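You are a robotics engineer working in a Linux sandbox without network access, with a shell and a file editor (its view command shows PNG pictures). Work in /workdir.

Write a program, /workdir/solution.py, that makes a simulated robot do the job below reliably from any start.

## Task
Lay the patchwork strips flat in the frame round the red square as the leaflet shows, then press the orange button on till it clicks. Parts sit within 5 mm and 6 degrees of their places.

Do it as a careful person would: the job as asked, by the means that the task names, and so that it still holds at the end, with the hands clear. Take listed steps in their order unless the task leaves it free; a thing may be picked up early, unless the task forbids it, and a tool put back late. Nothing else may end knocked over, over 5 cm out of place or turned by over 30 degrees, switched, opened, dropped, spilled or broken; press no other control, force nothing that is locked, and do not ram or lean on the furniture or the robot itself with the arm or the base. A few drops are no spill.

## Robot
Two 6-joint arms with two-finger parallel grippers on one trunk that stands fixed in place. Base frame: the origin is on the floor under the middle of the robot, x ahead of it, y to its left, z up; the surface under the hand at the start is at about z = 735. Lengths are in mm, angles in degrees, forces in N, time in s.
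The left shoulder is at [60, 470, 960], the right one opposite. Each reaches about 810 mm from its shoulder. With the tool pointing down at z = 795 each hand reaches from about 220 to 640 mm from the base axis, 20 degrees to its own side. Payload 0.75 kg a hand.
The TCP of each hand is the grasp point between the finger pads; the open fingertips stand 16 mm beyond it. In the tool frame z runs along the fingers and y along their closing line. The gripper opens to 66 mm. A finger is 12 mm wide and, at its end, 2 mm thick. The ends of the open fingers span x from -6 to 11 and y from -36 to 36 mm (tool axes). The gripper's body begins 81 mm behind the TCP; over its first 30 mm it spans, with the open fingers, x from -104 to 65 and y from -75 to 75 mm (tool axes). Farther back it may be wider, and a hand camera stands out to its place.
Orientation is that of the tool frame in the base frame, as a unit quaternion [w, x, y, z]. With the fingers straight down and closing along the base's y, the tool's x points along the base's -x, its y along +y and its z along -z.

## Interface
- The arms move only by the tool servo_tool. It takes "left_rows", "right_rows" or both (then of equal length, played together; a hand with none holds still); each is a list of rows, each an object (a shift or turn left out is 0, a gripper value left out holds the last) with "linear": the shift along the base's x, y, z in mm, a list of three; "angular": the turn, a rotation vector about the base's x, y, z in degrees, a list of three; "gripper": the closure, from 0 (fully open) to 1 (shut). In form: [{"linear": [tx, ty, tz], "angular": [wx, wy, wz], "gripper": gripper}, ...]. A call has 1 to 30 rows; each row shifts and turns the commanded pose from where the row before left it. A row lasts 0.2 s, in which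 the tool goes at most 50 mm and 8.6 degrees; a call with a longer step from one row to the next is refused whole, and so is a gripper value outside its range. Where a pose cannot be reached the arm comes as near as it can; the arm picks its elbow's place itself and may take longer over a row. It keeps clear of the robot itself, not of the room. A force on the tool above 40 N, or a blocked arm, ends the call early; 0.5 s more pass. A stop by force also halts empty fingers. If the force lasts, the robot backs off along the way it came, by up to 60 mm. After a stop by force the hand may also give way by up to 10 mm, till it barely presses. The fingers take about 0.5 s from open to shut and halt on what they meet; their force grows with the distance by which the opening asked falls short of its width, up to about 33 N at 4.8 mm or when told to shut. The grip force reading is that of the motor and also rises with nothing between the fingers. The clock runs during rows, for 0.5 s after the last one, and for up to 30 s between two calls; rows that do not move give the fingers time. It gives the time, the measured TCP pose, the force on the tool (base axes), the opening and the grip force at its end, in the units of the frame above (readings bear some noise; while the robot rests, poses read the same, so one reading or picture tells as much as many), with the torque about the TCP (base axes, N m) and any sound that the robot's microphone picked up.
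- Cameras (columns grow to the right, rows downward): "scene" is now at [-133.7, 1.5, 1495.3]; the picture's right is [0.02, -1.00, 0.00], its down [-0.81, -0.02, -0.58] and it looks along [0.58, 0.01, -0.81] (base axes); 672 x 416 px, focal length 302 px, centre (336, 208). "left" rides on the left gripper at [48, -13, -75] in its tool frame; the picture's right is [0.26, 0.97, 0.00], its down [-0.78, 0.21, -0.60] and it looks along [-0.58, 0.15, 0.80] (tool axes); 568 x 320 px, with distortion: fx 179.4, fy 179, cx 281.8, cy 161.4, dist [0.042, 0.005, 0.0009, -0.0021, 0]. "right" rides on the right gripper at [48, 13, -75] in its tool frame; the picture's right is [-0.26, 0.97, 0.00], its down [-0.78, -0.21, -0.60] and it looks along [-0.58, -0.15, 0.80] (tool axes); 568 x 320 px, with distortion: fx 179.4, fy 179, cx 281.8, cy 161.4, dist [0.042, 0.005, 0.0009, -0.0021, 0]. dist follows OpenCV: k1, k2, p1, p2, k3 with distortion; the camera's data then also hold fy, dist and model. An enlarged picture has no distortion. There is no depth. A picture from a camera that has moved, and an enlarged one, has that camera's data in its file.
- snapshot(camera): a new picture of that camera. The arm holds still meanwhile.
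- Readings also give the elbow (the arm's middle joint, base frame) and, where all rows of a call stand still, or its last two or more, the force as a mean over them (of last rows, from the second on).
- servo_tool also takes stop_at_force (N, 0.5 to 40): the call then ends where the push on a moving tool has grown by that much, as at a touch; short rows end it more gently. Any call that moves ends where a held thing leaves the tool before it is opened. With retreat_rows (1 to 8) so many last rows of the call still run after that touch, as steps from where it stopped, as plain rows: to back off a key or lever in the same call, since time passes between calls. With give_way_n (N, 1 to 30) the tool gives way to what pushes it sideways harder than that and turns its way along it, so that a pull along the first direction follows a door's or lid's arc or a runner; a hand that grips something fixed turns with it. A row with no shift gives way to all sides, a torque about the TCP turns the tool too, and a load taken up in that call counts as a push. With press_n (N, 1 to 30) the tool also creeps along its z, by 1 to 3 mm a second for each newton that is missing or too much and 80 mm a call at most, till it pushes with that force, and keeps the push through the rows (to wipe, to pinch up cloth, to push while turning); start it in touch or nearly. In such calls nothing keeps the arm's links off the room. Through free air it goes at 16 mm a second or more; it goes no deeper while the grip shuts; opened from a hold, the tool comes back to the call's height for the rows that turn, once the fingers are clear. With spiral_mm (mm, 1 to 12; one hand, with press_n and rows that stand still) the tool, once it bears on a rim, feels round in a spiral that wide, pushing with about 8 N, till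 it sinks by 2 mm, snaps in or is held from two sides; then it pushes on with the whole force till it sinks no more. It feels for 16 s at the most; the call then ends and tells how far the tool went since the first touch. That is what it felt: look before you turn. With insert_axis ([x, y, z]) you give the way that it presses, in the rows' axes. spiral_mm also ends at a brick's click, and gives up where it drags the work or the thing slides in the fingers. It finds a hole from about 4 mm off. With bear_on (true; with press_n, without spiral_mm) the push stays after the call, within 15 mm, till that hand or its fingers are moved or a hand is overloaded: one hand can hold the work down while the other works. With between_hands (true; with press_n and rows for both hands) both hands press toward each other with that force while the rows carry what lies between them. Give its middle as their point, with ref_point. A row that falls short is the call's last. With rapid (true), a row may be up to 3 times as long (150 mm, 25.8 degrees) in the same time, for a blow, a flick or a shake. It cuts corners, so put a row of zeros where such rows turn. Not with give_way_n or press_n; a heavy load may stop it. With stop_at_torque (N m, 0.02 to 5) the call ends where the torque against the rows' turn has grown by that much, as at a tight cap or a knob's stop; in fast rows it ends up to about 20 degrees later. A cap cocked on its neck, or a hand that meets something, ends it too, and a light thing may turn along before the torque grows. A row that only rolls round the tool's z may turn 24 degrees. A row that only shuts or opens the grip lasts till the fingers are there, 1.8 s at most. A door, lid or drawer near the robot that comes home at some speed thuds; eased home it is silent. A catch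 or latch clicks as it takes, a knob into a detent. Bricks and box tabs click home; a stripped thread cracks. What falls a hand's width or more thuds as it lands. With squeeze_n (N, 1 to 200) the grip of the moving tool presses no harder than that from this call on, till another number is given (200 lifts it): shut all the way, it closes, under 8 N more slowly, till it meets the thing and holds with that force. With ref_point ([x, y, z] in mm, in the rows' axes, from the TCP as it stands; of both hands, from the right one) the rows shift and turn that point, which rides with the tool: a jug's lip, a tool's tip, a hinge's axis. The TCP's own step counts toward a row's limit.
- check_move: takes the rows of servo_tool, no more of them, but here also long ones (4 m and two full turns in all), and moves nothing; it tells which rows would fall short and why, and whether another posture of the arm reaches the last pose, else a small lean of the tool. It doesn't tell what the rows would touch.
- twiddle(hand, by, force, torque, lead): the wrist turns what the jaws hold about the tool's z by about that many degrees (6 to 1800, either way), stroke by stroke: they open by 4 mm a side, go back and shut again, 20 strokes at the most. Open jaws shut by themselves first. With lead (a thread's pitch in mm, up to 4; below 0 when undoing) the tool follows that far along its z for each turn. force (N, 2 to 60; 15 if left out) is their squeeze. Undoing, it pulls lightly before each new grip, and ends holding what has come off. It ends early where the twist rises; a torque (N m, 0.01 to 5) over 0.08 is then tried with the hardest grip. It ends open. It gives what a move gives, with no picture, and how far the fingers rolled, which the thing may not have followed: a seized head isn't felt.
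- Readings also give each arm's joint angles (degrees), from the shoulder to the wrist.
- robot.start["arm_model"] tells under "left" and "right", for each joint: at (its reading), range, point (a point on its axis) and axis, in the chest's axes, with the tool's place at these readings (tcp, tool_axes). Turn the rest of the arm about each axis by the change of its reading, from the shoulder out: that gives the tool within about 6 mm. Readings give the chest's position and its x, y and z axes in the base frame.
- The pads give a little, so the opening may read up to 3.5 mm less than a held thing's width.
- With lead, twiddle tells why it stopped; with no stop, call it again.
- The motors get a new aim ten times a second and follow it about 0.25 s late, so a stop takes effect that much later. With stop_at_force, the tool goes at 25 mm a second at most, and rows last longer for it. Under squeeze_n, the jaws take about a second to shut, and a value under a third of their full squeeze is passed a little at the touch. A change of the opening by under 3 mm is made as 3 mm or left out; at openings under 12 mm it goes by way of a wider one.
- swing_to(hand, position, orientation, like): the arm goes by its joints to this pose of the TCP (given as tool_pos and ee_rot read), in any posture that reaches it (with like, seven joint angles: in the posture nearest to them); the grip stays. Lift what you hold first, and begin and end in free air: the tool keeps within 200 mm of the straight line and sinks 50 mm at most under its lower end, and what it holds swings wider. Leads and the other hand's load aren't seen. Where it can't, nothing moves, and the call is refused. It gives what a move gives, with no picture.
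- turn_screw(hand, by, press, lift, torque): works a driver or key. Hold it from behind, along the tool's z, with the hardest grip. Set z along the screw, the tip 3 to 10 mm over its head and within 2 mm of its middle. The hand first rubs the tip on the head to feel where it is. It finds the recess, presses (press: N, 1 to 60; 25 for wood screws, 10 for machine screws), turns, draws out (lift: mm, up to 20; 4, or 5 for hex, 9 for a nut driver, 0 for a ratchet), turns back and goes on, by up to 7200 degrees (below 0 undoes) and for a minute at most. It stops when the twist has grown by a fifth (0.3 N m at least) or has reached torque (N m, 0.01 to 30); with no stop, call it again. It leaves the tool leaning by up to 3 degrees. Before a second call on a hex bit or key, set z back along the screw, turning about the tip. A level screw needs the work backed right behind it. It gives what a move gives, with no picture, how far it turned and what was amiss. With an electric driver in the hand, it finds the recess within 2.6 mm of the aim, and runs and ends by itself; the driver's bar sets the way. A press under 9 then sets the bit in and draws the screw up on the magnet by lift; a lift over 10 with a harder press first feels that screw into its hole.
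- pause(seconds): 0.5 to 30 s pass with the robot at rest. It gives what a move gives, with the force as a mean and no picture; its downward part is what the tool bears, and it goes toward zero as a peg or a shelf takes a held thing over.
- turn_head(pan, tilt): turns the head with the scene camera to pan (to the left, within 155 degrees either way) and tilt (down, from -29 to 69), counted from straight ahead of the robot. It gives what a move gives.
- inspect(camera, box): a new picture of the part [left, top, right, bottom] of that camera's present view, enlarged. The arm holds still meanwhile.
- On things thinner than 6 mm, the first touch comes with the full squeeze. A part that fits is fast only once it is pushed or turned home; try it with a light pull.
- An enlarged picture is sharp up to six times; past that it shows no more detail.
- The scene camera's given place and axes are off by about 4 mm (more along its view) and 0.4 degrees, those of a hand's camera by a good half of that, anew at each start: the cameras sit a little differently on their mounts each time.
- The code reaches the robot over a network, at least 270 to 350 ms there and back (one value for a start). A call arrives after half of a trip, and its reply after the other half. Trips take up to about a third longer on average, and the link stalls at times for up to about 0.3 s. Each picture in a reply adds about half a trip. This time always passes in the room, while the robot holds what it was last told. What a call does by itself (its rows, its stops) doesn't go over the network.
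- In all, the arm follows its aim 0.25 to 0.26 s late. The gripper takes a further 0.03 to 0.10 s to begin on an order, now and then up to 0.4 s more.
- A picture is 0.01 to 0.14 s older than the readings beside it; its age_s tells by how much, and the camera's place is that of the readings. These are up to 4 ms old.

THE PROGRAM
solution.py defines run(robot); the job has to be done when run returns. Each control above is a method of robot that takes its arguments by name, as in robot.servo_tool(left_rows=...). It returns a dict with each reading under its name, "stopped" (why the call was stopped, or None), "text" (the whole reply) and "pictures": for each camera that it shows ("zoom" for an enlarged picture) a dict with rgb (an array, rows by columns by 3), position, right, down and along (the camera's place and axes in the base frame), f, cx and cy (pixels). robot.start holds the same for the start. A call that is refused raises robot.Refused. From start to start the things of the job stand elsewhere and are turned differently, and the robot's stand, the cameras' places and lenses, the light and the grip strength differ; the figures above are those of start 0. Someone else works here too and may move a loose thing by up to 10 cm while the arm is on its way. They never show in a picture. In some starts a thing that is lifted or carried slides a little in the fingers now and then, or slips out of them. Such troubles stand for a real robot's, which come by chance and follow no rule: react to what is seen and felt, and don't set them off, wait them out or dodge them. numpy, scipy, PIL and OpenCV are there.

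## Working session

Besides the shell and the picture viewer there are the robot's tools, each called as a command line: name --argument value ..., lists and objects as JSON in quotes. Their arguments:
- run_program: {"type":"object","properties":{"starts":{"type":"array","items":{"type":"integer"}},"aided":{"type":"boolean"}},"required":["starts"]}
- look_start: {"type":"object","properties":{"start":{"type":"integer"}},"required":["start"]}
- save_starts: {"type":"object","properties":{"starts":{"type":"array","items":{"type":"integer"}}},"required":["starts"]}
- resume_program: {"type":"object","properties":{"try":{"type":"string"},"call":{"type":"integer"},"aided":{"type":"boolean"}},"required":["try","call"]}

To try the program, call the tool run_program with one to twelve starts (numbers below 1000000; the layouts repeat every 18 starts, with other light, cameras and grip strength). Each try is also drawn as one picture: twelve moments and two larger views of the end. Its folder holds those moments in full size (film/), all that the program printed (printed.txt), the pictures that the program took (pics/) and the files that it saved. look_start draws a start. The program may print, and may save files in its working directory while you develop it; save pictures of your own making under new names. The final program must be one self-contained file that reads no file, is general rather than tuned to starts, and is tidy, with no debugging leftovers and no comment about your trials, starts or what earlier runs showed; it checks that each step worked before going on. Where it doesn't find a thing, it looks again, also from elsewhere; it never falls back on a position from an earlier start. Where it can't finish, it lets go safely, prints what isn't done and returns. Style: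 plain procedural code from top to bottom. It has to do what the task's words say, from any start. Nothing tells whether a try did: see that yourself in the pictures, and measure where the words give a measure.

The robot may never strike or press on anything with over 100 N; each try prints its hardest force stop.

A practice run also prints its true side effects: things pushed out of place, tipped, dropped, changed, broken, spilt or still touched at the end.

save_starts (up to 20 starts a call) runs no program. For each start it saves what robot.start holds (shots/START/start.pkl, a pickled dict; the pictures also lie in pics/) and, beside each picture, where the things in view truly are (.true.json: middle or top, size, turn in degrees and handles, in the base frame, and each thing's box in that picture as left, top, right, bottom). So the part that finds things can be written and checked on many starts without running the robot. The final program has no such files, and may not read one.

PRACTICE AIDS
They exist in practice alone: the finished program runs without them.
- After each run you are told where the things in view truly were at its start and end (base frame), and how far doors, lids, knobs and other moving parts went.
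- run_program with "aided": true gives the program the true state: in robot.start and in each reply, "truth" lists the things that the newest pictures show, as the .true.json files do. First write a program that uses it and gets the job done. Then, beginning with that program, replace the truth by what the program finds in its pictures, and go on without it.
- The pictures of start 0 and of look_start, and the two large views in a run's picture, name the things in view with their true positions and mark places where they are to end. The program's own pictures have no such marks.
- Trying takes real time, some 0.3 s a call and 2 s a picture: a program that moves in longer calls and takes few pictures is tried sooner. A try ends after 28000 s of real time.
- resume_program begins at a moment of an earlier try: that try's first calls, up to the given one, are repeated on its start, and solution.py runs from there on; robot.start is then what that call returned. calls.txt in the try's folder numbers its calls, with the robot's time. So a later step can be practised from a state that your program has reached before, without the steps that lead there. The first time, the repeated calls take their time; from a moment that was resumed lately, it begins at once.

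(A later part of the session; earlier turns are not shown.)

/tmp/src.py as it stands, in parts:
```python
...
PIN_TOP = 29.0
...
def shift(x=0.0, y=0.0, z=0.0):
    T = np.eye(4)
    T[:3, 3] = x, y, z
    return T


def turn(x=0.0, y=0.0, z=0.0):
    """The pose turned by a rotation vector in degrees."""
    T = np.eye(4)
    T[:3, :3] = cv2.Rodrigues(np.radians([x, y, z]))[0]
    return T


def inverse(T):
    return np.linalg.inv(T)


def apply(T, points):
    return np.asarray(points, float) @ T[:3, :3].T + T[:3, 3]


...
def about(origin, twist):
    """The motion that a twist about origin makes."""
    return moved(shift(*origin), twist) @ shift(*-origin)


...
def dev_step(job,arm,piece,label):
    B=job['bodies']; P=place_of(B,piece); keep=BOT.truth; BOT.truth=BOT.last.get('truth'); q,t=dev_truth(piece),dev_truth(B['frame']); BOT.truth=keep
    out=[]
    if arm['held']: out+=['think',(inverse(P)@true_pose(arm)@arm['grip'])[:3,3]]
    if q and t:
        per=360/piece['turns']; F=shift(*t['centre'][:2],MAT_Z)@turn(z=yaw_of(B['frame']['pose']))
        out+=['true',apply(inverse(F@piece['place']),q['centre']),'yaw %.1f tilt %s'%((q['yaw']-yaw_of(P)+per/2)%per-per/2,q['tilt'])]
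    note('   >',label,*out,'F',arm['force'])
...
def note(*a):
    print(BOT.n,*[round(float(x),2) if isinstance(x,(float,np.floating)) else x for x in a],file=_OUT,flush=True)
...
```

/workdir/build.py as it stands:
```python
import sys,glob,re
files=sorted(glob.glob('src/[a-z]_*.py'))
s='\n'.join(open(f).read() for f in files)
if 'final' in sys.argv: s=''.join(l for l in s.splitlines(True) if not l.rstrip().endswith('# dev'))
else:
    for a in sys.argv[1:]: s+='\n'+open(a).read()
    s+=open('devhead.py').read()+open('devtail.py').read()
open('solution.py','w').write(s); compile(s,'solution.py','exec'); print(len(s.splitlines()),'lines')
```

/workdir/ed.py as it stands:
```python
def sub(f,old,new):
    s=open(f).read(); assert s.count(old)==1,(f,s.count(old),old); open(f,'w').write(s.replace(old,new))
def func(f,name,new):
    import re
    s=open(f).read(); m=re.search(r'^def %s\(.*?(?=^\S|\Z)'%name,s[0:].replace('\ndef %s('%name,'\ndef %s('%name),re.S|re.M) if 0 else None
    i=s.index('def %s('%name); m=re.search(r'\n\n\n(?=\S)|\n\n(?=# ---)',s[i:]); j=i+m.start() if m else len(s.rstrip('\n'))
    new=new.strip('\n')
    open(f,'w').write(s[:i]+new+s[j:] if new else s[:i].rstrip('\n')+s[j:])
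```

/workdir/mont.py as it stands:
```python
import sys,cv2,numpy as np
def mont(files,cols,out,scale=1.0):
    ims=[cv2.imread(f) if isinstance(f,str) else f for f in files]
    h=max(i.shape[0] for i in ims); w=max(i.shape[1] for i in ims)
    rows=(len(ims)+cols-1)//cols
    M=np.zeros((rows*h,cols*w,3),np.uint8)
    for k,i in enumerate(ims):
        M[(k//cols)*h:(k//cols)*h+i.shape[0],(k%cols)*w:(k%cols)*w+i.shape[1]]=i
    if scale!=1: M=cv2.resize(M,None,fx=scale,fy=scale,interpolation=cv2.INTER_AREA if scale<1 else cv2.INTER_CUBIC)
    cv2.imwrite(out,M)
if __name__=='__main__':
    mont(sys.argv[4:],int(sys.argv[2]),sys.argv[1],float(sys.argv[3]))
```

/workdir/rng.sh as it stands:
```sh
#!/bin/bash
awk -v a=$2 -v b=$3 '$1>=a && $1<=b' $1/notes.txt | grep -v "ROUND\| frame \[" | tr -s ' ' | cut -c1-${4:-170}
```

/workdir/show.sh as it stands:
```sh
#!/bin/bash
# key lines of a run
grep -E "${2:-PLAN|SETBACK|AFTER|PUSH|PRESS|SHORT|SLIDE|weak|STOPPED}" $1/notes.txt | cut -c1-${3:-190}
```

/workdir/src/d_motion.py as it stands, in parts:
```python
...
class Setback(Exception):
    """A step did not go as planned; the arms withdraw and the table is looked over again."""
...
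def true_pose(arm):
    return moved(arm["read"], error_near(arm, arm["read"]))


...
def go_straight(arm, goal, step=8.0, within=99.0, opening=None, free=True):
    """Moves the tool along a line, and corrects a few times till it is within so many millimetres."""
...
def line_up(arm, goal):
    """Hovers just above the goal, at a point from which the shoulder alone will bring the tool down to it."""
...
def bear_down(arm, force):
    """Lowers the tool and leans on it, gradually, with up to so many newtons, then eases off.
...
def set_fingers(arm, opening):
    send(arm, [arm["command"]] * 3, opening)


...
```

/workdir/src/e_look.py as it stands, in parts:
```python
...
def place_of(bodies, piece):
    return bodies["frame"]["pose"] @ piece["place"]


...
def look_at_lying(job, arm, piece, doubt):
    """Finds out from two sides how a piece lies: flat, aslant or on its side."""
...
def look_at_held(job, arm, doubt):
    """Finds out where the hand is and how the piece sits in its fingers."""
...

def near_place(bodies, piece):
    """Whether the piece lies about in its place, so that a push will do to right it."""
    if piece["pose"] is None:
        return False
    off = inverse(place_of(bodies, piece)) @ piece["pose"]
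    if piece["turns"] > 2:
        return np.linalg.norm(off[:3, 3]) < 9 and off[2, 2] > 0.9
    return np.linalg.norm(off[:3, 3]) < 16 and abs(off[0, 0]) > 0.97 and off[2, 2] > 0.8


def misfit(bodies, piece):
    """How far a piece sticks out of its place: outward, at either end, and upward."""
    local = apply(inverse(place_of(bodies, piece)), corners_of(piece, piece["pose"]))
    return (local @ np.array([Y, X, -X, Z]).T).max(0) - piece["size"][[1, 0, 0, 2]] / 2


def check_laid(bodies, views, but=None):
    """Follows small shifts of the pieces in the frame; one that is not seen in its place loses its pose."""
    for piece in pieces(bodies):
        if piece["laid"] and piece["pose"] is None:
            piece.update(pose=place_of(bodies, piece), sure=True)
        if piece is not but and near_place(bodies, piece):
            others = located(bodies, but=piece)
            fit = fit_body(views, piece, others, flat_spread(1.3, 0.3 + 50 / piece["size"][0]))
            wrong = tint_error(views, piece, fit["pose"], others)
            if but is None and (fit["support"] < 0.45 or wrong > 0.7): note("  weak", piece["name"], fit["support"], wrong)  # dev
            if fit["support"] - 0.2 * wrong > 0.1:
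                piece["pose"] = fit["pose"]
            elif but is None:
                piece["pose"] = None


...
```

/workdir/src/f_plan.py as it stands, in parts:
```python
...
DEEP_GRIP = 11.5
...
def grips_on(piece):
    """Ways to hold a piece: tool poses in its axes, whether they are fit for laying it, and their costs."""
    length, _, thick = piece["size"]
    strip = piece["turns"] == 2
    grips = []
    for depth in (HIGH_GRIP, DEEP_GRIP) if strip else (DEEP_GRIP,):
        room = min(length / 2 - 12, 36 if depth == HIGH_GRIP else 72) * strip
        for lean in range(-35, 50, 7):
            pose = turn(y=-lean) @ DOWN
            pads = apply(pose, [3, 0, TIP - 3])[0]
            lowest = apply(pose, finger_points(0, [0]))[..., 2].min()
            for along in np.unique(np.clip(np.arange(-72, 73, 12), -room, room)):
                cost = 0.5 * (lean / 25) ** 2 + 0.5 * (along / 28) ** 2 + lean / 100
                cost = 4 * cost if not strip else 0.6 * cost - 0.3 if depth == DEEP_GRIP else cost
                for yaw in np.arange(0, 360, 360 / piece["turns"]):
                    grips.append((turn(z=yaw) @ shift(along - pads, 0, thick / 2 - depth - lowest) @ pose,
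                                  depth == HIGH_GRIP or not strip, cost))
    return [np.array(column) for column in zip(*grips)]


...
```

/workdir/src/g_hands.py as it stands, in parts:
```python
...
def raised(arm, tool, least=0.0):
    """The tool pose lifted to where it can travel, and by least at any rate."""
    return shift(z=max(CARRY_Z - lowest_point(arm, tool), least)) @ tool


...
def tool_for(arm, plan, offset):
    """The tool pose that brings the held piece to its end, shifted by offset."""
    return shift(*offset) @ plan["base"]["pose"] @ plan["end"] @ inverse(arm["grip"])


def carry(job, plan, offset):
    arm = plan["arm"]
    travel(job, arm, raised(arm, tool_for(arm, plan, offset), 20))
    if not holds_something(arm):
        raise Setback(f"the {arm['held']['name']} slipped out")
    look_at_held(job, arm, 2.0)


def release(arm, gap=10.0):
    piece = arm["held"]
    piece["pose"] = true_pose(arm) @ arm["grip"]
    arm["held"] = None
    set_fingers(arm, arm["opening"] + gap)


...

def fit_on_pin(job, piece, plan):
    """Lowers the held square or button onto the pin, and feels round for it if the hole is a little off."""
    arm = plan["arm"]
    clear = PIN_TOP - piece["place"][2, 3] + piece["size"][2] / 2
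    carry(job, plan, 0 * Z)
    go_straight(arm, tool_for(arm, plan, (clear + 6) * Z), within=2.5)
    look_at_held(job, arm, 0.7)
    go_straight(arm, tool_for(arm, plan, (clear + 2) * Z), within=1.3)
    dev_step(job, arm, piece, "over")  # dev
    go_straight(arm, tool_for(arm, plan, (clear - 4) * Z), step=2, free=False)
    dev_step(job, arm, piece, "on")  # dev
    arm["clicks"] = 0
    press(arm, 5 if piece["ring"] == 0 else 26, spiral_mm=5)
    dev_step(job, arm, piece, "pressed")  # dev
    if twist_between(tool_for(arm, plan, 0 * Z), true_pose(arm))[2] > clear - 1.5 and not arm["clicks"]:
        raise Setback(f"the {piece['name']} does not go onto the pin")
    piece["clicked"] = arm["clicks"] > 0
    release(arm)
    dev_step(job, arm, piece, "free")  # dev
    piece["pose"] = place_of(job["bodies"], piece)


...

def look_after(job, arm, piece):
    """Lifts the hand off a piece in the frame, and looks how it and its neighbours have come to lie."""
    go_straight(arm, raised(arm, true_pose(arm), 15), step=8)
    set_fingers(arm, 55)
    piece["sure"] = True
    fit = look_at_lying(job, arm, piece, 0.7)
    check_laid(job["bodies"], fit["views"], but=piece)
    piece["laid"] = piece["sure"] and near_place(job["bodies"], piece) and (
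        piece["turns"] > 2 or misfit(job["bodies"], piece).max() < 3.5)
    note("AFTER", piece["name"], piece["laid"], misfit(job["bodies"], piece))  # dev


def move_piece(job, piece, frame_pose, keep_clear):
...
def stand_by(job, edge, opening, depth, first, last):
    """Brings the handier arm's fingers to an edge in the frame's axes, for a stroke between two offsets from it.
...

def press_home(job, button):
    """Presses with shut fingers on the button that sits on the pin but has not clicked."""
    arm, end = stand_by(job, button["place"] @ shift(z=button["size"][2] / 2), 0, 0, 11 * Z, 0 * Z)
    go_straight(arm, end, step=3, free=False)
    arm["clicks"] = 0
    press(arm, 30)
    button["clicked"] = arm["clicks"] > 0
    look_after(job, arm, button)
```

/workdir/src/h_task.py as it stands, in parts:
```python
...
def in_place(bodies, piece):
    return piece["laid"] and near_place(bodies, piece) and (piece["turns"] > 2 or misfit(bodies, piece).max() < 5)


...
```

```bash
cd /workdir && for s in 5 23; do ./rng.sh runs/020_start$s 33 400 120 | grep -v "miss\|travel\| look \| line " | sed 's/ F \[.*//' ; grep -c " line " runs/020_start$s/notes.txt; done
```

```text
33 PLAN red square right frame cost -0.12 direct -0.12 grip [4.6 0. 7. ] slant 0 roll 0 [462.4 -51.9]
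42 shut 38.4 depth 11.98
53 > over [1.6 0. ] think [ 3.2 1.4 28.3] true [ 3. 1. 29.] yaw -0.1 tilt 1
55 > bear think [ 2.9 0.7 21.8] true [ 3. -0. 22.] yaw 0.9 tilt 1
60 > over [-1.6 0. ] think [ 0.2 1.7 26.8] true [ 0. 1. 27.] yaw 0.9 tilt 1
62 > bear think [-1.3 -0.5 18.7] true [-1. -1. 19.] yaw 0.9 tilt 1
69 > over [0. 1.6] think [ 2. 3. 28.5] true [ 2. 3. 29.] yaw 0.9 tilt 1
71 > bear think [-0.1 -0.3 18.2] true [ 0. -0. 19.] yaw 0.9 tilt 1
76 > over [ 0. -1.6] think [ 1.3 -0.2 26.4] true [ 1. -0. 27.] yaw -0.1 tilt 1
78 > bear think [-0.4 -0.9 19.1] true [-0. -2. 20.] yaw -0.1 tilt 0
86 > over [0. 0.] think [ 1.2 0.7 26.8] true [ 1. -0. 27.] yaw 0.8 tilt 1
88 > bear think [-0.4 -0.5 18.5] true [-1. -1. 19.] yaw 0.8 tilt 1
95 > over [0. 0.] think [ 1.4 2. 26.9] true [ 1. 1. 28.] yaw 0.8 tilt 1
97 > bear think [-0.6 -0.1 16.1] true [-1. -1. 17.] yaw 0.8 tilt 0
102 > over [0. 0.] think [ 1.4 0.9 25.7] true [ 1. 1. 26.] yaw -0.1 tilt 1
104 > bear think [-0.5 -0.3 17.9] true [-1. 0. 19.] yaw -0.1 tilt 0
110 > over [-0.7 0.7] think [-0.4 1.8 26.1] true [-1. 2. 27.] yaw -0.1 tilt 0
112 > bear think [-0.8 0.3 18.9] true [-1. 0. 19.] yaw -0.1 tilt 1
116 > over [ 0.1 -1.4] think [ 1.7 0.8 26.9] true [ 1. 1. 28.] yaw 0.9 tilt 1
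118 > bear think [ 0.7 -0.5 17.9] true [ 0. -0. 19.] yaw 0.9 tilt 0
125 > over [1.1 1.4] think [ 2.3 3.2 26.6] true [ 2. 4. 27.] yaw -0.1 tilt 1
127 > bear think [ 0.3 0.3 16.9] true [ 0. 1. 18.] yaw -0.1 tilt 1
128 > h7 think [ 0. -0. 5.9] true [ 0. -0. 7.] yaw -0.1 tilt 1
129 > h0 think [-0.2 0.4 3.3] true [-1. 0. 4.] yaw -0.1 tilt 0
130 > free true [-1. 0. 0.] yaw -0.1 tilt 0
134 AFTER red square True [0.1 0.1 0. 0. ]
139 PLAN orange button right frame cost 1.03 direct 1.03 grip [ 2.3 -60. 7. ] slant 8 roll 0 [462. -52.2]
149 shut 24.2 depth 12.27
164 > over [ 1.9 -1.6] think [ 3.6 0.2 11.6]
166 > bear think [-0.5 -1.3 0.2]
168 > press 10 clicks 0 think [-0.1 -1.1 -0.9]
170 > press 14 clicks 1 think [-0.6 -0.9 -2.5]
171 > free
175 AFTER orange button True [-0. -0.5 0.5 0. ]
45
33 PLAN red square right frame cost -0.12 direct -0.12 grip [4.6 0. 7. ] slant 0 roll 0 [461.7 -53.1]
41 found red square [ 301.4 -158.6 749. ] True 0.65 [1.1] ERR [-1.3 1.5 0. ] yaw -1.1 tilt 0/0
41 PLAN red square right frame cost -0.12 direct -0.12 grip [4.6 0. 7. ] slant 0 roll 0 [461.7 -53.1]
49 shut 38.4 depth 12.69
60 > over [1.6 0. ] think [ 2.8 1.8 27.1] true [ 3. 2. 28.] yaw 0.7 tilt 0
62 > bear think [ 0.9 0.1 18.3] true [ 1. -0. 19.] yaw 0.7 tilt 0
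67 > over [-1.6 0. ] think [-0.8 1. 25.2] true [-1. 1. 26.] yaw 0.7 tilt 0
69 > bear think [-0.7 -0.4 18.3] true [-1. -1. 19.] yaw 0.7 tilt 1
73 > over [0. 1.6] think [ 0.4 2.2 23.3] true [ 0. 2. 24.] yaw 0.7 tilt 0
75 > bear think [ 0.4 0.4 15.8] true [ 0. 0. 17.] yaw 0.7 tilt 1
79 > over [ 0. -1.6] think [ 0.6 -0.3 23.8] true [ 1. 1. 25.] yaw 0.7 tilt 0
81 > bear think [-1. -0.9 18.4] true [ 0. 0. 19.] yaw 0.7 tilt 0
87 > over [0. 0.] think [ 1.3 2.1 27.5] true [ 1. 3. 28.] yaw 0.7 tilt 0
89 > bear think [-0.4 -0.7 18. ] true [-0. 0. 19.] yaw 0.7 tilt 0
95 > over [0. 0.] think [ 1.5 1.6 28.2] true [ 2. 2. 29.] yaw -0.3 tilt 0
97 > bear think [-0.2 -1.1 17.8] true [-0. 0. 19.] yaw -0.3 tilt 1
102 > over [0. 0.] think [ 1.2 1. 25.7] true [ 1. 2. 26.] yaw 0.7 tilt 0
104 > bear think [-0.4 -0.6 18. ] true [ 0. 0. 19.] yaw 0.7 tilt 1
107 > over [-0.7 0.7] think [ 0.8 1.7 27.5] true [ 1. 2. 28.] yaw -0.3 tilt 0
109 > bear think [-0.5 -0.5 18.6] true [-1. 0. 19.] yaw -0.3 tilt 1
112 > over [ 0.1 -1.4] think [ 2.7 1.2 30. ] true [ 3. 2. 31.] yaw 0.7 tilt 0
114 > bear think [-0.1 -1.2 18.9] true [-0. -1. 20.] yaw 0.7 tilt 0
118 > over [1.1 1.4] think [ 2.8 3.6 28.3] true [ 3. 4. 29.] yaw -0.3 tilt 0
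120 > bear think [ 0.3 -0.6 16.6] true [ 0. 0. 17.] yaw -0.3 tilt 1
121 > h7 think [-0. -0.1 10.3] true [ 0. 0. 11.] yaw -0.3 tilt 0
122 > h0 think [-0.5 -0.8 2.8] true [-0. -1. 4.] yaw -0.3 tilt 1
123 > free true [0. 0. 0.] yaw -0.3 tilt 0
127 AFTER red square True [-0.2 -0.3 0.4 0. ]
132 PLAN orange button right frame cost 1.14 direct 1.14 grip [ 2.3 -60. 7. ] slant 8 roll 0 [460.9 -53.9]
142 shut 24.0 depth 11.34
153 > over [-0.1 2.5] think [ 1.3 3.7 11.5]
155 > bear think [0.6 0.4 0.9]
157 > press 10 clicks 1 think [ 1. -0.1 -0.4]
158 > free
162 AFTER orange button True [ 0.2 -0.4 0.4 0. ]
27
```

```bash
cd /workdir && grep -h weak runs/01[2-9]*/notes.txt runs/02*/notes.txt | awk '{print $3,$4,$(NF-1),$NF}' | sort | uniq -c | sort -k2,3 | awk '{printf "%s %s:%s/%s; ",$2,$3,$4,$5}' | cut -c1-1500; echo; ./show.sh runs/014_start0 "" 130 | head -70
```

```text
red square:0.13/1.53; red square:0.4/0.15; yellow 100:0.65/1.45; yellow 100:0.66/1.45; yellow 100:0.72/1.99; yellow 100:0.77/1.51; yellow 100:0.79/1.74; yellow 100:0.83/1.51; yellow 100:0.84/0.86; yellow 100:0.86/0.73; yellow 100:0.86/0.85; yellow 100:0.86/0.88; yellow 100:0.86/0.9; yellow 100:0.83/1.67; yellow 100:0.85/0.85; yellow 100:0.84/0.85; yellow 100:0.85/0.86; 

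33 PLAN red square right mat cost 3.75 direct inf grip [ -4.6 180.    7. ] slant 0 roll 0 [ 418.7 -188.5]
54 PLAN yellow 40 mm strip right mat cost 3.85 direct inf grip [ -4.6 180.    7. ] slant 0 roll 0 [ 414.8 -261.6]
76 PLAN orange button left mat cost 3.78 direct inf grip [  2.3 -60.    7. ] slant 0 roll 0 [344.1 153.3]
96 SLIDE -92.02
114 PLAN red square right frame cost -0.03 direct -0.03 grip [4.6 0.  7. ] slant 0 roll 0 [413.3  -8.9]
136 STOPPED stopped in row 12 (right hand): it sank and bears again, or is held from two sides; the commanded pose is now the meas
136 PRESS ["right joints allow a turn about the tool's z of: [40.0, -310.0]", 'the right tool went since the first touch: [-0.1, 0
141 AFTER red square True [-0.   0.4 -0.3  0. ]
146 PLAN yellow 40 mm strip right frame cost 0.02 direct 0.02 grip [ 6.1  0.  14. ] slant 0 roll 0 [444.   -7.8]
174 AFTER yellow 40 mm strip True [ 1.7  0.2 -0.1  0. ]
179 PLAN pink 60 mm strip right frame cost -0.03 direct -0.03 grip [4.6 0.  7. ] slant 0 roll 0 [423.8 -37.7]
207 AFTER pink 60 mm strip True [-0.2 -1.   1.   0. ]
212 PLAN teal 60 mm strip left frame cost 0.18 direct 0.18 grip [ 1.4  0.  -7. ] slant 0 roll 0 [384.  -17.3]
241 AFTER teal 60 mm strip True [ 1.1  0.2 -0.2  0. ]
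246 PLAN blue 80 mm strip left mat cost 4.59 direct inf grip [ 7.5  0.  21. ] slant -8 roll 0 [393.1 321.8]
268 PLAN blue 80 mm strip left frame cost -0.03 direct -0.03 grip [ -4.6 180.    7. ] slant 0 roll 0 [415.   22.5]
296 AFTER blue 80 mm strip True [ 1.   1.4 -1.3  0. ]
301 PLAN cream 80 mm strip right frame cost 0.12 direct 0.12 grip [18.1  0.  14. ] slant 0 roll 0 [464.9  -7.8]
328 AFTER cream 80 mm strip True [-1.1  0.3 -0.1  0. ]
333 PLAN yellow 100 mm strip left frame cost 0.94 direct 0.94 grip [20.8  0.  28. ] slant 0 roll 0 [423.5 -58.1]
366 AFTER yellow 100 mm strip True [-4.4  0.1  0.2  0. ]
371   weak red square 0.4 0.15
371   weak yellow 100 mm strip 0.65 1.45
371 PLAN green 100 mm strip right mat cost 3.27 direct inf grip [4.6 0.  7. ] slant 0 roll 0 [ 514.  -398.7]
391   weak yellow 100 mm strip 0.66 1.45
391 PLAN green 100 mm strip right frame cost -0.03 direct -0.03 grip [4.6 0.  7. ] slant 0 roll 0 [363.7 -17.9]
418 AFTER green 100 mm strip True [ 1.1  0.5 -0.3  0. ]
423   weak yellow 100 mm strip 0.77 1.51
423 PLAN purple 120 mm strip right frame cost 0.37 direct 0.37 grip [-19.5 180.   21. ] slant 0 roll 0 [414.   41.9]
441 SETBACK the hand does not get where it should
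451   weak yellow 100 mm strip 0.83 1.51
451 PLAN purple 120 mm strip right frame cost 0.37 direct 0.37 grip [-19.5 180.   21. ] slant 0 roll 0 [414.   41.9]
490 AFTER purple 120 mm strip True [ 2.3  1.7 -1.6  0. ]
495   weak yellow 100 mm strip 0.83 1.67
495 PLAN pink 120 mm strip left mat cost 3.9 direct inf grip [ -4.6 180.    7. ] slant 0 roll 0 [388.4 357.4]
515   weak yellow 100 mm strip 0.83 1.67
515 PLAN pink 120 mm strip left frame cost 0.51 direct 0.51 grip [20.8  0.  28. ] slant 0 roll 0 [483.8  -8.5]
547 AFTER pink 120 mm strip True [-0.9 -0.2  0.2  0. ]
552   weak yellow 100 mm strip 0.79 1.74
552 PLAN white 140 mm strip right frame cost -0.03 direct -0.03 grip [4.6 0.  7. ] slant 0 roll 0 [423.4 -78.2]
575 SETBACK the hand does not get where it should
584   weak yellow 100 mm strip 0.72 1.99
584 PLAN white 140 mm strip right frame cost -0.03 direct -0.03 grip [4.6 0.  7. ] slant 0 roll 0 [423.5 -78.1]
609 AFTER white 140 mm strip True [ 1.6  0.  -0.   0. ]
614 PLAN blue 140 mm strip left frame cost 0.07 direct 0.07 grip [ 6.1  0.  14. ] slant 0 roll 0 [343.7 -17.8]
642 AFTER blue 140 mm strip True [ 1.2  0.3 -0.2  0. ]
647   weak yellow 100 mm strip 0.86 0.73
647 PLAN teal 160 mm strip left frame cost -0.03 direct -0.03 grip [4.6 0.  7. ] slant 0 roll 0 [414.   61.9]
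675 AFTER teal 160 mm strip True [-0.7  0.9 -0.8  0. ]
680 PLAN yellow 160 mm strip right frame cost 0.45 direct 0.45 grip [-19.5 180.   21. ] slant 0 roll 0 [503.7  -8.6]
712 AFTER yellow 160 mm strip True [ 0.1  0.8 -0.7  0. ]
717   weak yellow 100 mm strip 0.86 0.9
717 PLAN cream 180 mm strip left mat cost 8.15 direct inf grip [ 54.5 180.  -42. ] slant 0 roll 0 [ 364.3 -223. ]
738   weak yellow 100 mm strip 0.86 0.88
738 PLAN cream 180 mm strip right frame cost -0.03 direct -0.03 grip [4.6 0.  7. ] slant 0 roll 0 [423.3 -98.1]
764 AFTER cream 180 mm strip True [-1.1  1.1 -1.   0. ]
769   weak yellow 100 mm strip 0.84 0.85
769 PLAN purple 180 mm strip right mat cost 3.78 direct inf grip [-19.5 180.   21. ] slant 0 roll 0 [ 565.1 -294.1]
793   weak yellow 100 mm strip 0.84 0.86
793 PLAN purple 180 mm strip right frame cost -0.03 direct -0.03 grip [4.6 0.  7. ] slant 0 roll 0 [323.7 -17.6]
811 SETBACK the hand does not get where it should
820   weak yellow 100 mm strip 0.85 0.85
820 PLAN purple 180 mm strip right frame cost -0.03 direct -0.03 grip [4.6 0.  7. ] slant 0 roll 0 [323.7 -17.6]
839 SETBACK the hand does not get where it should
848   weak yellow 100 mm strip 0.84 0.85
848 PLAN purple 180 mm strip right frame cost -0.03 direct -0.03 grip [4.6 0.  7. ] slant 0 roll 0 [323.7 -17.6]
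866 SETBACK the hand does not get where it should
875   weak yellow 100 mm strip 0.84 0.85
875 PLAN purple 180 mm strip right frame cost -0.03 direct -0.03 grip [4.6 0.  7. ] slant 0 roll 0 [323.7 -17.6]
894 SETBACK the hand does not get where it should
```

```bash
cd /workdir && python3 - <<'E'
from ed import *
f='src/g_hands.py'
func(f,'fit_on_pin','''
def height_left(arm, plan):
    return (true_pose(arm) - tool_for(arm, plan, 0 * Z))[2, 3]


def find_pin(job, piece, plan):
    """Lowers the held square or button till the pin is in its hole; misses are followed by tries round about."""
    arm, is_square = plan["arm"], piece["ring"] == 0
    clear = PIN_TOP - piece["place"][2, 3] + piece["size"][2] / 2
    for attempt in range(8):
        spot = apply(turn(z=137 * attempt), 1.3 * np.sqrt(attempt) * X)
        go_straight(arm, tool_for(arm, plan, spot + (clear + 6) * Z), step=5, within=3)
        look_at_held(job, arm, 0.7)
        line_up(arm, tool_for(arm, plan, spot + (clear - 2) * Z))
        dev_step(job, arm, piece, "over")  # dev
        bear_down(arm, 13)
        dev_step(job, arm, piece, "on")  # dev
        if is_square:
            go_straight(arm, shift(z=-10) @ true_pose(arm), step=2, free=False)
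        if arm["clicks"] or height_left(arm, plan) < clear - (7 if is_square else 3):
            return
        go_straight(arm, shift(z=7) @ true_pose(arm), step=3, free=False)
    raise Setback(f"the {piece['name']} does not go onto the pin")


def press_till_click(arm, button):
    for force in (14, 19, 24, 29):
        if not arm["clicks"]:
            bear_down(arm, force)
            note("PRESS", force, arm["clicks"], arm["read"][:3, 3])  # dev
    button["clicked"] = arm["clicks"] > 0


def fit_on_pin(job, piece, plan):
    arm = plan["arm"]
    carry(job, plan, 0 * Z)
    arm["clicks"] = 0
    find_pin(job, piece, plan)
    if piece["ring"] == 0:
        go_straight(arm, shift(z=-height_left(arm, plan)) @ true_pose(arm), step=2, free=False)
    else:
        press_till_click(arm, piece)
    dev_step(job, arm, piece, "home")  # dev
    release(arm)
    piece["pose"] = place_of(job["bodies"], piece)
''')
func(f,'look_after','''
def look_after(job, arm, piece):
    """Lifts the hand off a piece in the frame, and looks how it and its neighbours have come to lie."""
    bodies = job["bodies"]
    go_straight(arm, raised(arm, true_pose(arm), 15), step=8)
    set_fingers(arm, 55)
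    piece.update(sure=False, laid=False)
    fit = look_at_lying(job, arm, piece, 0.7)
    check_laid(bodies, fit["views"], but=piece)
    piece["laid"] = piece["sure"] and near_place(bodies, piece) and misfit(bodies, piece).max() < 3.5
    note("AFTER", piece["name"], piece["laid"], misfit(bodies, piece), fit["support"])  # dev
''')
func(f,'press_home','''
def press_home(job, button):
    """Presses with shut fingers on the button that sits on the pin but has not clicked."""
    arm, end = stand_by(job, button["place"] @ shift(z=button["size"][2] / 2), 0, 0, 11 * Z, 2 * Z)
    line_up(arm, end)
    arm["clicks"] = 0
    press_till_click(arm, button)
    look_after(job, arm, button)
''')
f='src/e_look.py'
func(f,'near_place','''
def near_place(bodies, piece):
    """Whether a strip lies about in its place, so that a push will right it, or the square or button is on the pin."""
    if piece["pose"] is None:
        return False
    off = inverse(place_of(bodies, piece)) @ piece["pose"]
    if piece["turns"] > 2:
        return np.linalg.norm(off[:3, 3]) < 4.5 and off[2, 2] > 0.9
    return np.linalg.norm(off[:3, 3]) < 16 and abs(off[0, 0]) > 0.97 and off[2, 2] > 0.8
''')
func(f,'misfit','''
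def misfit(bodies, piece):
    """How far a piece sticks out of its place: outward, at either end, and upward."""
    local = apply(inverse(place_of(bodies, piece)) @ piece["pose"], piece["solids"][0]["points"])
    ways = np.array([Y, X, -X, Z]).T
    return (local @ ways).max(0) - (piece["solids"][0]["points"] @ ways).max(0)
''')
sub(f,'if fit["support"] - 0.2 * wrong > 0.1:','if fit["support"] > 0.2 and wrong < 1.2:')
f='src/h_task.py'
sub(f,'''(piece["turns"] > 2 or misfit(bodies, piece).max() < 5)''','''misfit(bodies, piece).max() < 5''')
f='src/f_plan.py'
sub(f,'if strip else (DEEP_GRIP,)','if strip else (min(DEEP_GRIP, thick - 3.5),)')
E
python3 build.py
```

```text
1789 lines
```

run_program --starts '[0,7]' --aided true

```text
start 0: the program ran to its end; ended at 1696 s after 853 calls; force stops 0; side effects: none; picture: runs/021_start0/film.png
truly, at the start (base frame, mm): patchwork frame middle [510.0, -10.0, 755.0], turned -90.0 degrees; red centre square middle [357.0, -85.0, 749.0], turned 89.0 degrees; yellow patchwork strip middle [349.0, -11.0, 749.0], turned -87.0 degrees; pink patchwork strip middle [303.0, -164.0, 749.0], turned 90.0 degrees; teal patchwork strip middle [623.0, 420.0, 749.0], turned -1.0 degrees; blue patchwork strip middle [658.0, 303.0, 749.0], turned 104.0 degrees; cream patchwork strip middle [312.0, -267.0, 749.0], turned -88.0 degrees; yellow patchwork strip middle [557.0, 375.0, 749.0], turned 99.0 degrees; green patchwork strip middle [508.0, -446.0, 749.0], turned 122.0 degrees; purple patchwork strip middle [513.0, -220.0, 749.0], turned -88.0 degrees; pink patchwork strip middle [430.0, 431.0, 749.0], turned -93.0 degrees; white patchwork strip middle [358.0, -230.0, 749.0], turned -90.0 degrees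; blue patchwork strip middle [612.0, 324.0, 749.0], turned -90.0 degrees; teal patchwork strip middle [546.0, 220.0, 749.0], turned -90.0 degrees; yellow patchwork strip middle [425.0, -420.0, 749.0], turned 80.0 degrees; cream patchwork strip middle [487.0, 304.0, 749.0], turned -89.0 degrees
truly, at the end (base frame, mm): patchwork frame middle [506.0, -9.0, 755.0], turned -92.0 degrees; red centre square middle [506.0, -9.0, 756.0], turned -2.0 degrees; yellow patchwork strip middle [535.0, -10.0, 756.0], turned 88.0 degrees; pink patchwork strip middle [513.0, -39.0, 756.0], turned 178.0 degrees; teal patchwork strip middle [474.0, -18.0, 756.0], turned -92.0 degrees; blue patchwork strip middle [506.0, 21.0, 756.0], turned 178.0 degrees; cream patchwork strip middle [555.0, -11.0, 756.0], turned 88.0 degrees; yellow patchwork strip middle [513.0, -60.0, 756.0], turned 178.0 degrees; green patchwork strip middle [455.0, -17.0, 756.0], turned -92.0 degrees; purple patchwork strip middle [507.0, 41.0, 756.0], turned 178.0 degrees; pink patchwork strip middle [575.0, -11.0, 756.0], turned -92.0 degrees; white patchwork strip middle [513.0, -79.0, 756.0], turned -2.0 degrees; blue patchwork strip middle [435.0, -16.0, 756.0], turned -92.0 degrees; teal patchwork strip middle [508.0, 61.0, 756.0], turned -2.0 degrees; yellow patchwork strip middle [595.0, -12.0, 756.0], turned -92.0 degrees; cream patchwork strip middle [512.0, -99.0, 756.0], turned -2.0 degrees
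Done: the strips lie in the frame and the button has clicked on.
calls 853 real 1307 cpu 202

start 7: the program ran to its end; ended at 2131 s after 1027 calls; force stops 0; side effects: none; picture: runs/021_start7/film.png
truly, at the start (base frame, mm): patchwork frame middle [510.0, -10.0, 755.0], turned -90.0 degrees; red centre square middle [346.0, -97.0, 749.0], turned 176.0 degrees; yellow patchwork strip middle [351.0, -13.0, 749.0], turned -25.0 degrees; pink patchwork strip middle [472.0, -383.0, 749.0], turned 49.0 degrees; teal patchwork strip middle [469.0, 392.0, 749.0], turned 84.0 degrees; blue patchwork strip middle [612.0, 203.0, 749.0], turned -3.0 degrees; cream patchwork strip middle [508.0, -466.0, 747.0], turned 59.0 degrees; yellow patchwork strip middle [326.0, 400.0, 749.0], turned -48.0 degrees; green patchwork strip middle [586.0, -386.0, 749.0], turned -174.0 degrees; purple patchwork strip middle [520.0, -275.0, 749.0], turned 75.0 degrees; pink patchwork strip middle [344.0, 145.0, 749.0], turned 94.0 degrees; white patchwork strip middle [326.0, -206.0, 749.0], turned 96.0 degrees; blue patchwork strip middle [678.0, 353.0, 745.0], turned -95.0 degrees; teal patchwork strip middle [546.0, 220.0, 749.0], turned -90.0 degrees; yellow patchwork strip middle [378.0, -219.0, 749.0], turned -93.0 degrees; cream patchwork strip middle [492.0, 254.0, 749.0], turned 101.0 degrees
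truly, at the end (base frame, mm): patchwork frame middle [413.0, -8.0, 755.0], turned -90.0 degrees; red centre square middle [413.0, -7.0, 756.0], turned 0.0 degrees; yellow patchwork strip middle [443.0, -7.0, 756.0], turned 90.0 degrees; pink patchwork strip middle [422.0, -37.0, 756.0], turned -180.0 degrees; teal patchwork strip middle [383.0, -17.0, 756.0], turned -91.0 degrees; blue patchwork strip middle [413.0, 22.0, 756.0], turned 0.0 degrees; cream patchwork strip middle [462.0, -8.0, 756.0], turned -90.0 degrees; yellow patchwork strip middle [423.0, -57.0, 756.0], turned 179.0 degrees; green patchwork strip middle [363.0, -17.0, 756.0], turned -90.0 degrees; purple patchwork strip middle [413.0, 42.0, 756.0], turned 0.0 degrees; pink patchwork strip middle [483.0, -8.0, 756.0], turned -90.0 degrees; white patchwork strip middle [423.0, -77.0, 756.0], turned 180.0 degrees; blue patchwork strip middle [343.0, -18.0, 756.0], turned 90.0 degrees; teal patchwork strip middle [414.0, 62.0, 756.0], turned 180.0 degrees; yellow patchwork strip middle [503.0, -9.0, 756.0], turned 90.0 degrees; cream patchwork strip middle [423.0, -98.0, 756.0], turned 180.0 degrees
Looking again: the orange button is not where it should be
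Looking again: the blue 140 mm strip lies otherwise than it seemed
Looking again: the orange button is nowhere to be seen
Looking again: the orange button is nowhere to be seen
Looking again: the orange button is nowhere to be seen
Looking again: the orange button is nowhere to be seen
Looking again: the orange button is nowhere to be seen
Looking again: the orange button is nowhere to be seen
Looking again: the orange button is nowhere to be seen
Looking again: the orange button is nowhere to be seen
Looking again: the orange button is nowhere to be seen
Looking again: the orange button is nowhere to be seen
Looking again: the orange button is nowhere to be seen
Not done. Not in place: orange button
calls 1027 real 1808 cpu 293
```

View /workdir/runs/021_start0/film.png

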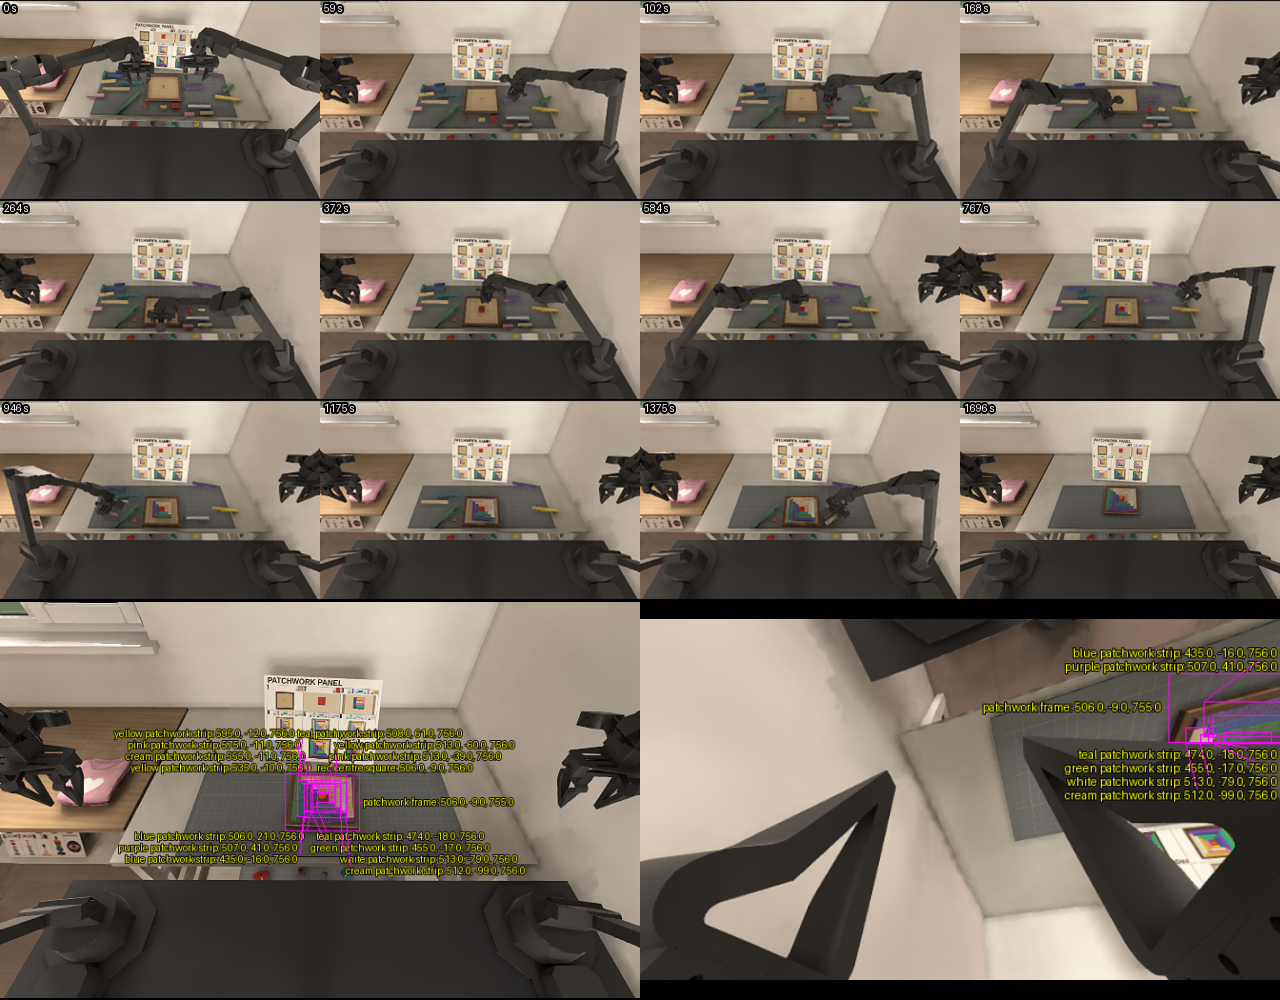

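```bash
cd /workdir && ./show.sh runs/021_start0 "SETBACK|AFTER|PUSH|PRESS|SHORT|SLIDE|weak|STOPPED" 100 | tr -s ' '; echo; ./show.sh runs/021_start7 "SETBACK|AFTER|PUSH|PRESS|SHORT|SLIDE|weak|STOPPED|button|roll -?90" 130 | tr -s ' ' | head -36
```

```text
94 SLIDE -91.94
115 SLIDE -75.64
161 AFTER red square True [ 0.2 -0. 0.1 0. ] 0.67
192 AFTER yellow 40 mm strip True [-0.5 0.4 -0.3 0. ] 0.87
222 AFTER pink 60 mm strip True [ 0.1 -1.2 1.4 0. ] 0.95
254 AFTER teal 60 mm strip True [ 0.3 2.6 -2.6 0. ] 0.83
308 AFTER blue 80 mm strip True [ 0.3 1.5 -1.4 0. ] 0.9
340 AFTER cream 80 mm strip True [-0.5 -0.7 0.8 0. ] 0.85
372 AFTER yellow 100 mm strip True [-0.5 1.5 -1.4 0. ] 0.68
421 AFTER green 100 mm strip True [ 0.3 -0.6 0.6 0. ] 0.81
456 AFTER purple 120 mm strip True [ 0.2 1.9 -1.8 0. ] 0.94
510 AFTER pink 120 mm strip True [ 0.5 -0.7 0.7 -0. ] 0.87
515 PUSH green 100 mm strip 0 [ 5. -1.5 2.1 0. ]
529 AFTER green 100 mm strip True [-0. -0. 0.1 0. ] 0.84
559 AFTER white 140 mm strip True [ 0.2 -0.6 0.7 0. ] 0.87
592 AFTER blue 140 mm strip True [ 1.2 -0.1 0.3 0. ] 0.79
626 AFTER teal 160 mm strip True [ 1.2 0.7 -0.6 0. ] 0.93
657 AFTER yellow 160 mm strip True [-0.4 -0.2 0.2 0. ] 0.77
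710 AFTER cream 180 mm strip True [ 1. 0.6 -0.5 0. ] 0.87
766 AFTER purple 180 mm strip True [ 0.4 0.5 -0.5 -0. ] 0.75
796 AFTER green 200 mm strip True [ 0.2 -0.4 0.5 0. ] 0.81
824 PRESS 14 1 [418.6 0.5 782.8]
829 AFTER orange button True [-0.1 -0.3 0.3 0. ] 0.87
834 weak red square 0.81 0.71
834 SLIDE 92.35

9 found orange button [293.8 -51.9 742. ] False 0.84 [1.1] 
93 PLAN orange button right mat cost 3.96 direct inf grip [ 0. 90. 7.] slant 0 roll 0 [ 544.5 -164.9]
109 SETBACK the orange button is not where it should be
119 SLIDE -95.5
139 SLIDE -88.3
186 AFTER red square True [-0. -0.2 0.3 0. ] 0.82
219 AFTER yellow 40 mm strip True [-0.6 0.1 -0.1 -0. ] 0.88
248 AFTER pink 60 mm strip True [-0.1 0. 0.1 0. ] 0.95
278 AFTER teal 60 mm strip True [ 0.1 1. -0.9 0. ] 0.83
329 AFTER blue 80 mm strip True [ 0.7 -0.7 0.8 0. ] 0.93
381 AFTER cream 80 mm strip True [-0.6 0.6 -0.6 0. ] 0.89
414 AFTER yellow 100 mm strip True [-0.3 0.8 -0.7 -0. ] 0.72
443 AFTER green 100 mm strip True [-0.2 -0.1 0.1 0. ] 0.85
474 AFTER purple 120 mm strip True [ 0.2 -0.4 0.6 0. ] 0.9
505 AFTER pink 120 mm strip True [-0.9 -1.4 1.5 0. ] 0.8
535 AFTER white 140 mm strip True [-0.3 -0.5 0.5 -0. ] 0.87
543 SETBACK the blue 140 mm strip lies otherwise than it seemed
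548 PLAN blue 140 mm strip left mat cost 7.32 direct inf grip [ 0.2 180. -14. ] slant -8 roll 90 [492.3 403. ]
595 AFTER blue 140 mm strip True [ 0.3 0.5 -0.4 0. ] 0.86
623 AFTER teal 160 mm strip True [-0.7 -0.4 0.5 0. ] 0.84
656 AFTER yellow 160 mm strip True [-0.4 0.2 -0.1 0. ] 0.56
707 AFTER cream 180 mm strip True [ 0.2 0.6 -0.6 0. ] 0.62
738 AFTER purple 180 mm strip True [ 0.8 0.7 -0.7 -0. ] 0.83
769 AFTER green 200 mm strip True [ 0.6 -0.7 0.8 0. ] 0.82
794 SETBACK the orange button is nowhere to be seen
817 SETBACK the orange button is nowhere to be seen
840 SETBACK the orange button is nowhere to be seen
863 SETBACK the orange button is nowhere to be seen
886 SETBACK the orange button is nowhere to be seen
909 SETBACK the orange button is nowhere to be seen
932 SETBACK the orange button is nowhere to be seen
955 SETBACK the orange button is nowhere to be seen
978 SETBACK the orange button is nowhere to be seen
1001 SETBACK the orange button is nowhere to be seen
1024 SETBACK the orange button is nowhere to be seen
```

```bash
cd /workdir && ./rng.sh runs/021_start7 93 153 170 | grep -v travel; ls runs/021_start7/look01[01]* runs/021_start7/look009*; python3 mont.py /tmp/o.png 1 0.9 runs/021_start7/look0096.jpg runs/021_start7/look010*.jpg
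```

```text
93 found pink 120 mm strip [351.4 213.1 749. ] True 0.73 [1.1] ERR [-3.1 -0.8 0. ] yaw -0.0 tilt 0/0
93 PLAN orange button right mat cost 3.96 direct inf grip [ 0. 90. 7.] slant 0 roll 0 [ 544.5 -164.9]
96 look [-0.1 -1.9 -1.4 0.6 1. -0.2] marks 0.71/85 fing 0.77/9 piece 0.91/15 0.03/2 g 0 [0.81, 0.83] [-1.4 1.2 0. 0. 0. -0. ] 
97 miss [-0.4 -1.1 0.5 0.2 0. 0.4]
99 look [-1. 0. 0.1 0.1 -0.1 0.1] marks 0.72/49 fing 0.00/0 piece 0.86/17 0.00/0 g 0 [0.86, 0.92] [-0.4 -0.2 0. 0. 0. 0. ] 
100 miss [ 1.2 -0.5 3.3 0.4 -0.2 -0.1]
101 miss [ 0.9 0.1 3.2 0.2 -0.2 -0.2]
102 miss [ 1.5 0.8 3.1 0.2 -0.2 -0.3]
103 miss [ 1.5 0.8 2.9 0.3 -0.3 -0.3]
104 shut 13.0 depth 7.43
105 miss [-1.2 -0.9 -7.9 -0.5 0.4 0.2]
109 look [ 2.1 -0.6 0.2 -0.4 -0.7 -0.6] marks 0.73/80 fing 0.74/11 piece 0.23/10 0.08/8 g 0 [0.16, 0.17] [-0.3 -1. 0.1 -0.1 0. -0. ] 
109 SETBACK the orange button is not where it should be
110 miss [ 0.9 0.4 0.6 -0.2 0.1 0.1]
113 miss [ 1.7 -0.7 -0.6 -0. -0. -0.1]
115 miss [ 2.3 1.1 -1.3 0. 0.2 -0.1]
119 SLIDE -95.5
119 STAND right [ 316.1 -7. 766.6 -179.4 12. 0. ] 0.15
122 look [ 0.9 -0.1 0.1 0.3 -0.8 0.6] marks 0.59/53 fing 0.54/21
123 miss [ 0.6 0. 0.1 -0.1 0. 0.1]
125 look [-0.2 1. 0.5 -0.2 0.1 -0. ] marks 0.60/54 fing 0.54/19
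126 miss [-0.6 -1.2 -1.1 -0.2 0.1 -0.2]
127 miss [ 1. 0.6 2.1 0.2 -0.1 -0.1]
128 miss [-0.7 -1.6 -0.8 -0.4 0.2 0.2]
129 miss [ 5.2 1. 7.9 0.5 -0.8 -0. ] [4.2 3.6 3. ]
130 miss [-1.8 -0.8 -1.9 -0.4 0.3 0.1] [-1.5 -4.2 -1.8]
131 miss [-1.1 0.8 0.5 0.2 -0.2 -0. ] [ 2. 2.8 -1.3]
132 miss [-1.9 -0.7 0.5 -0.2 -0. -0.1] [ 0.1 -1. -2.4]
133 miss [ 0.4 -1.2 -0.3 -0.1 0. -0. ]
134 miss [ 0.8 2.1 0.1 -0. 0. 0.1]
139 SLIDE -88.3
139 STAND right [ 316.1 -6.3 766.6 -179.8 12. 0. ] 0.13
142 look [ 0.7 -0.8 -0.8 0.3 -0.5 0.3] marks 0.58/58 fing 0.61/20
143 miss [ 0.2 -0.9 -1.5 0.2 -0.1 0. ]
145 look [-0.9 1.1 0.7 -0.2 0.1 -0.3] marks 0.60/51 fing 0.47/19
146 miss [-1. -1.2 -0.9 -0. -0.1 -0.1]
147 miss [-0.1 -0. 0.6 0.2 -0.1 -0. ]
148 miss [ 8.6 -1.8 2.6 0.3 -1. -0.1] [10. 8.6 0.3]
149 miss [ 3.5 -1.1 3.1 0.1 -0.5 -0.5] [9.1 7.5 0.3]
150 miss [ 3.1 0.7 2.8 0.3 -0.2 -0.4] [6.7 4.4 0.5]
151 miss [ 1. 0.3 3.5 0.1 -0.4 -0. ] [4.9 1.5 1.2]
152 miss [-4. -0. -2.2 0. 0.6 0.2]
153 miss [-6.5 0.8 -6.3 -0.6 0.8 0.3]
runs/021_start7/look0096.jpg
runs/021_start7/look0099.jpg
runs/021_start7/look0109.jpg
```

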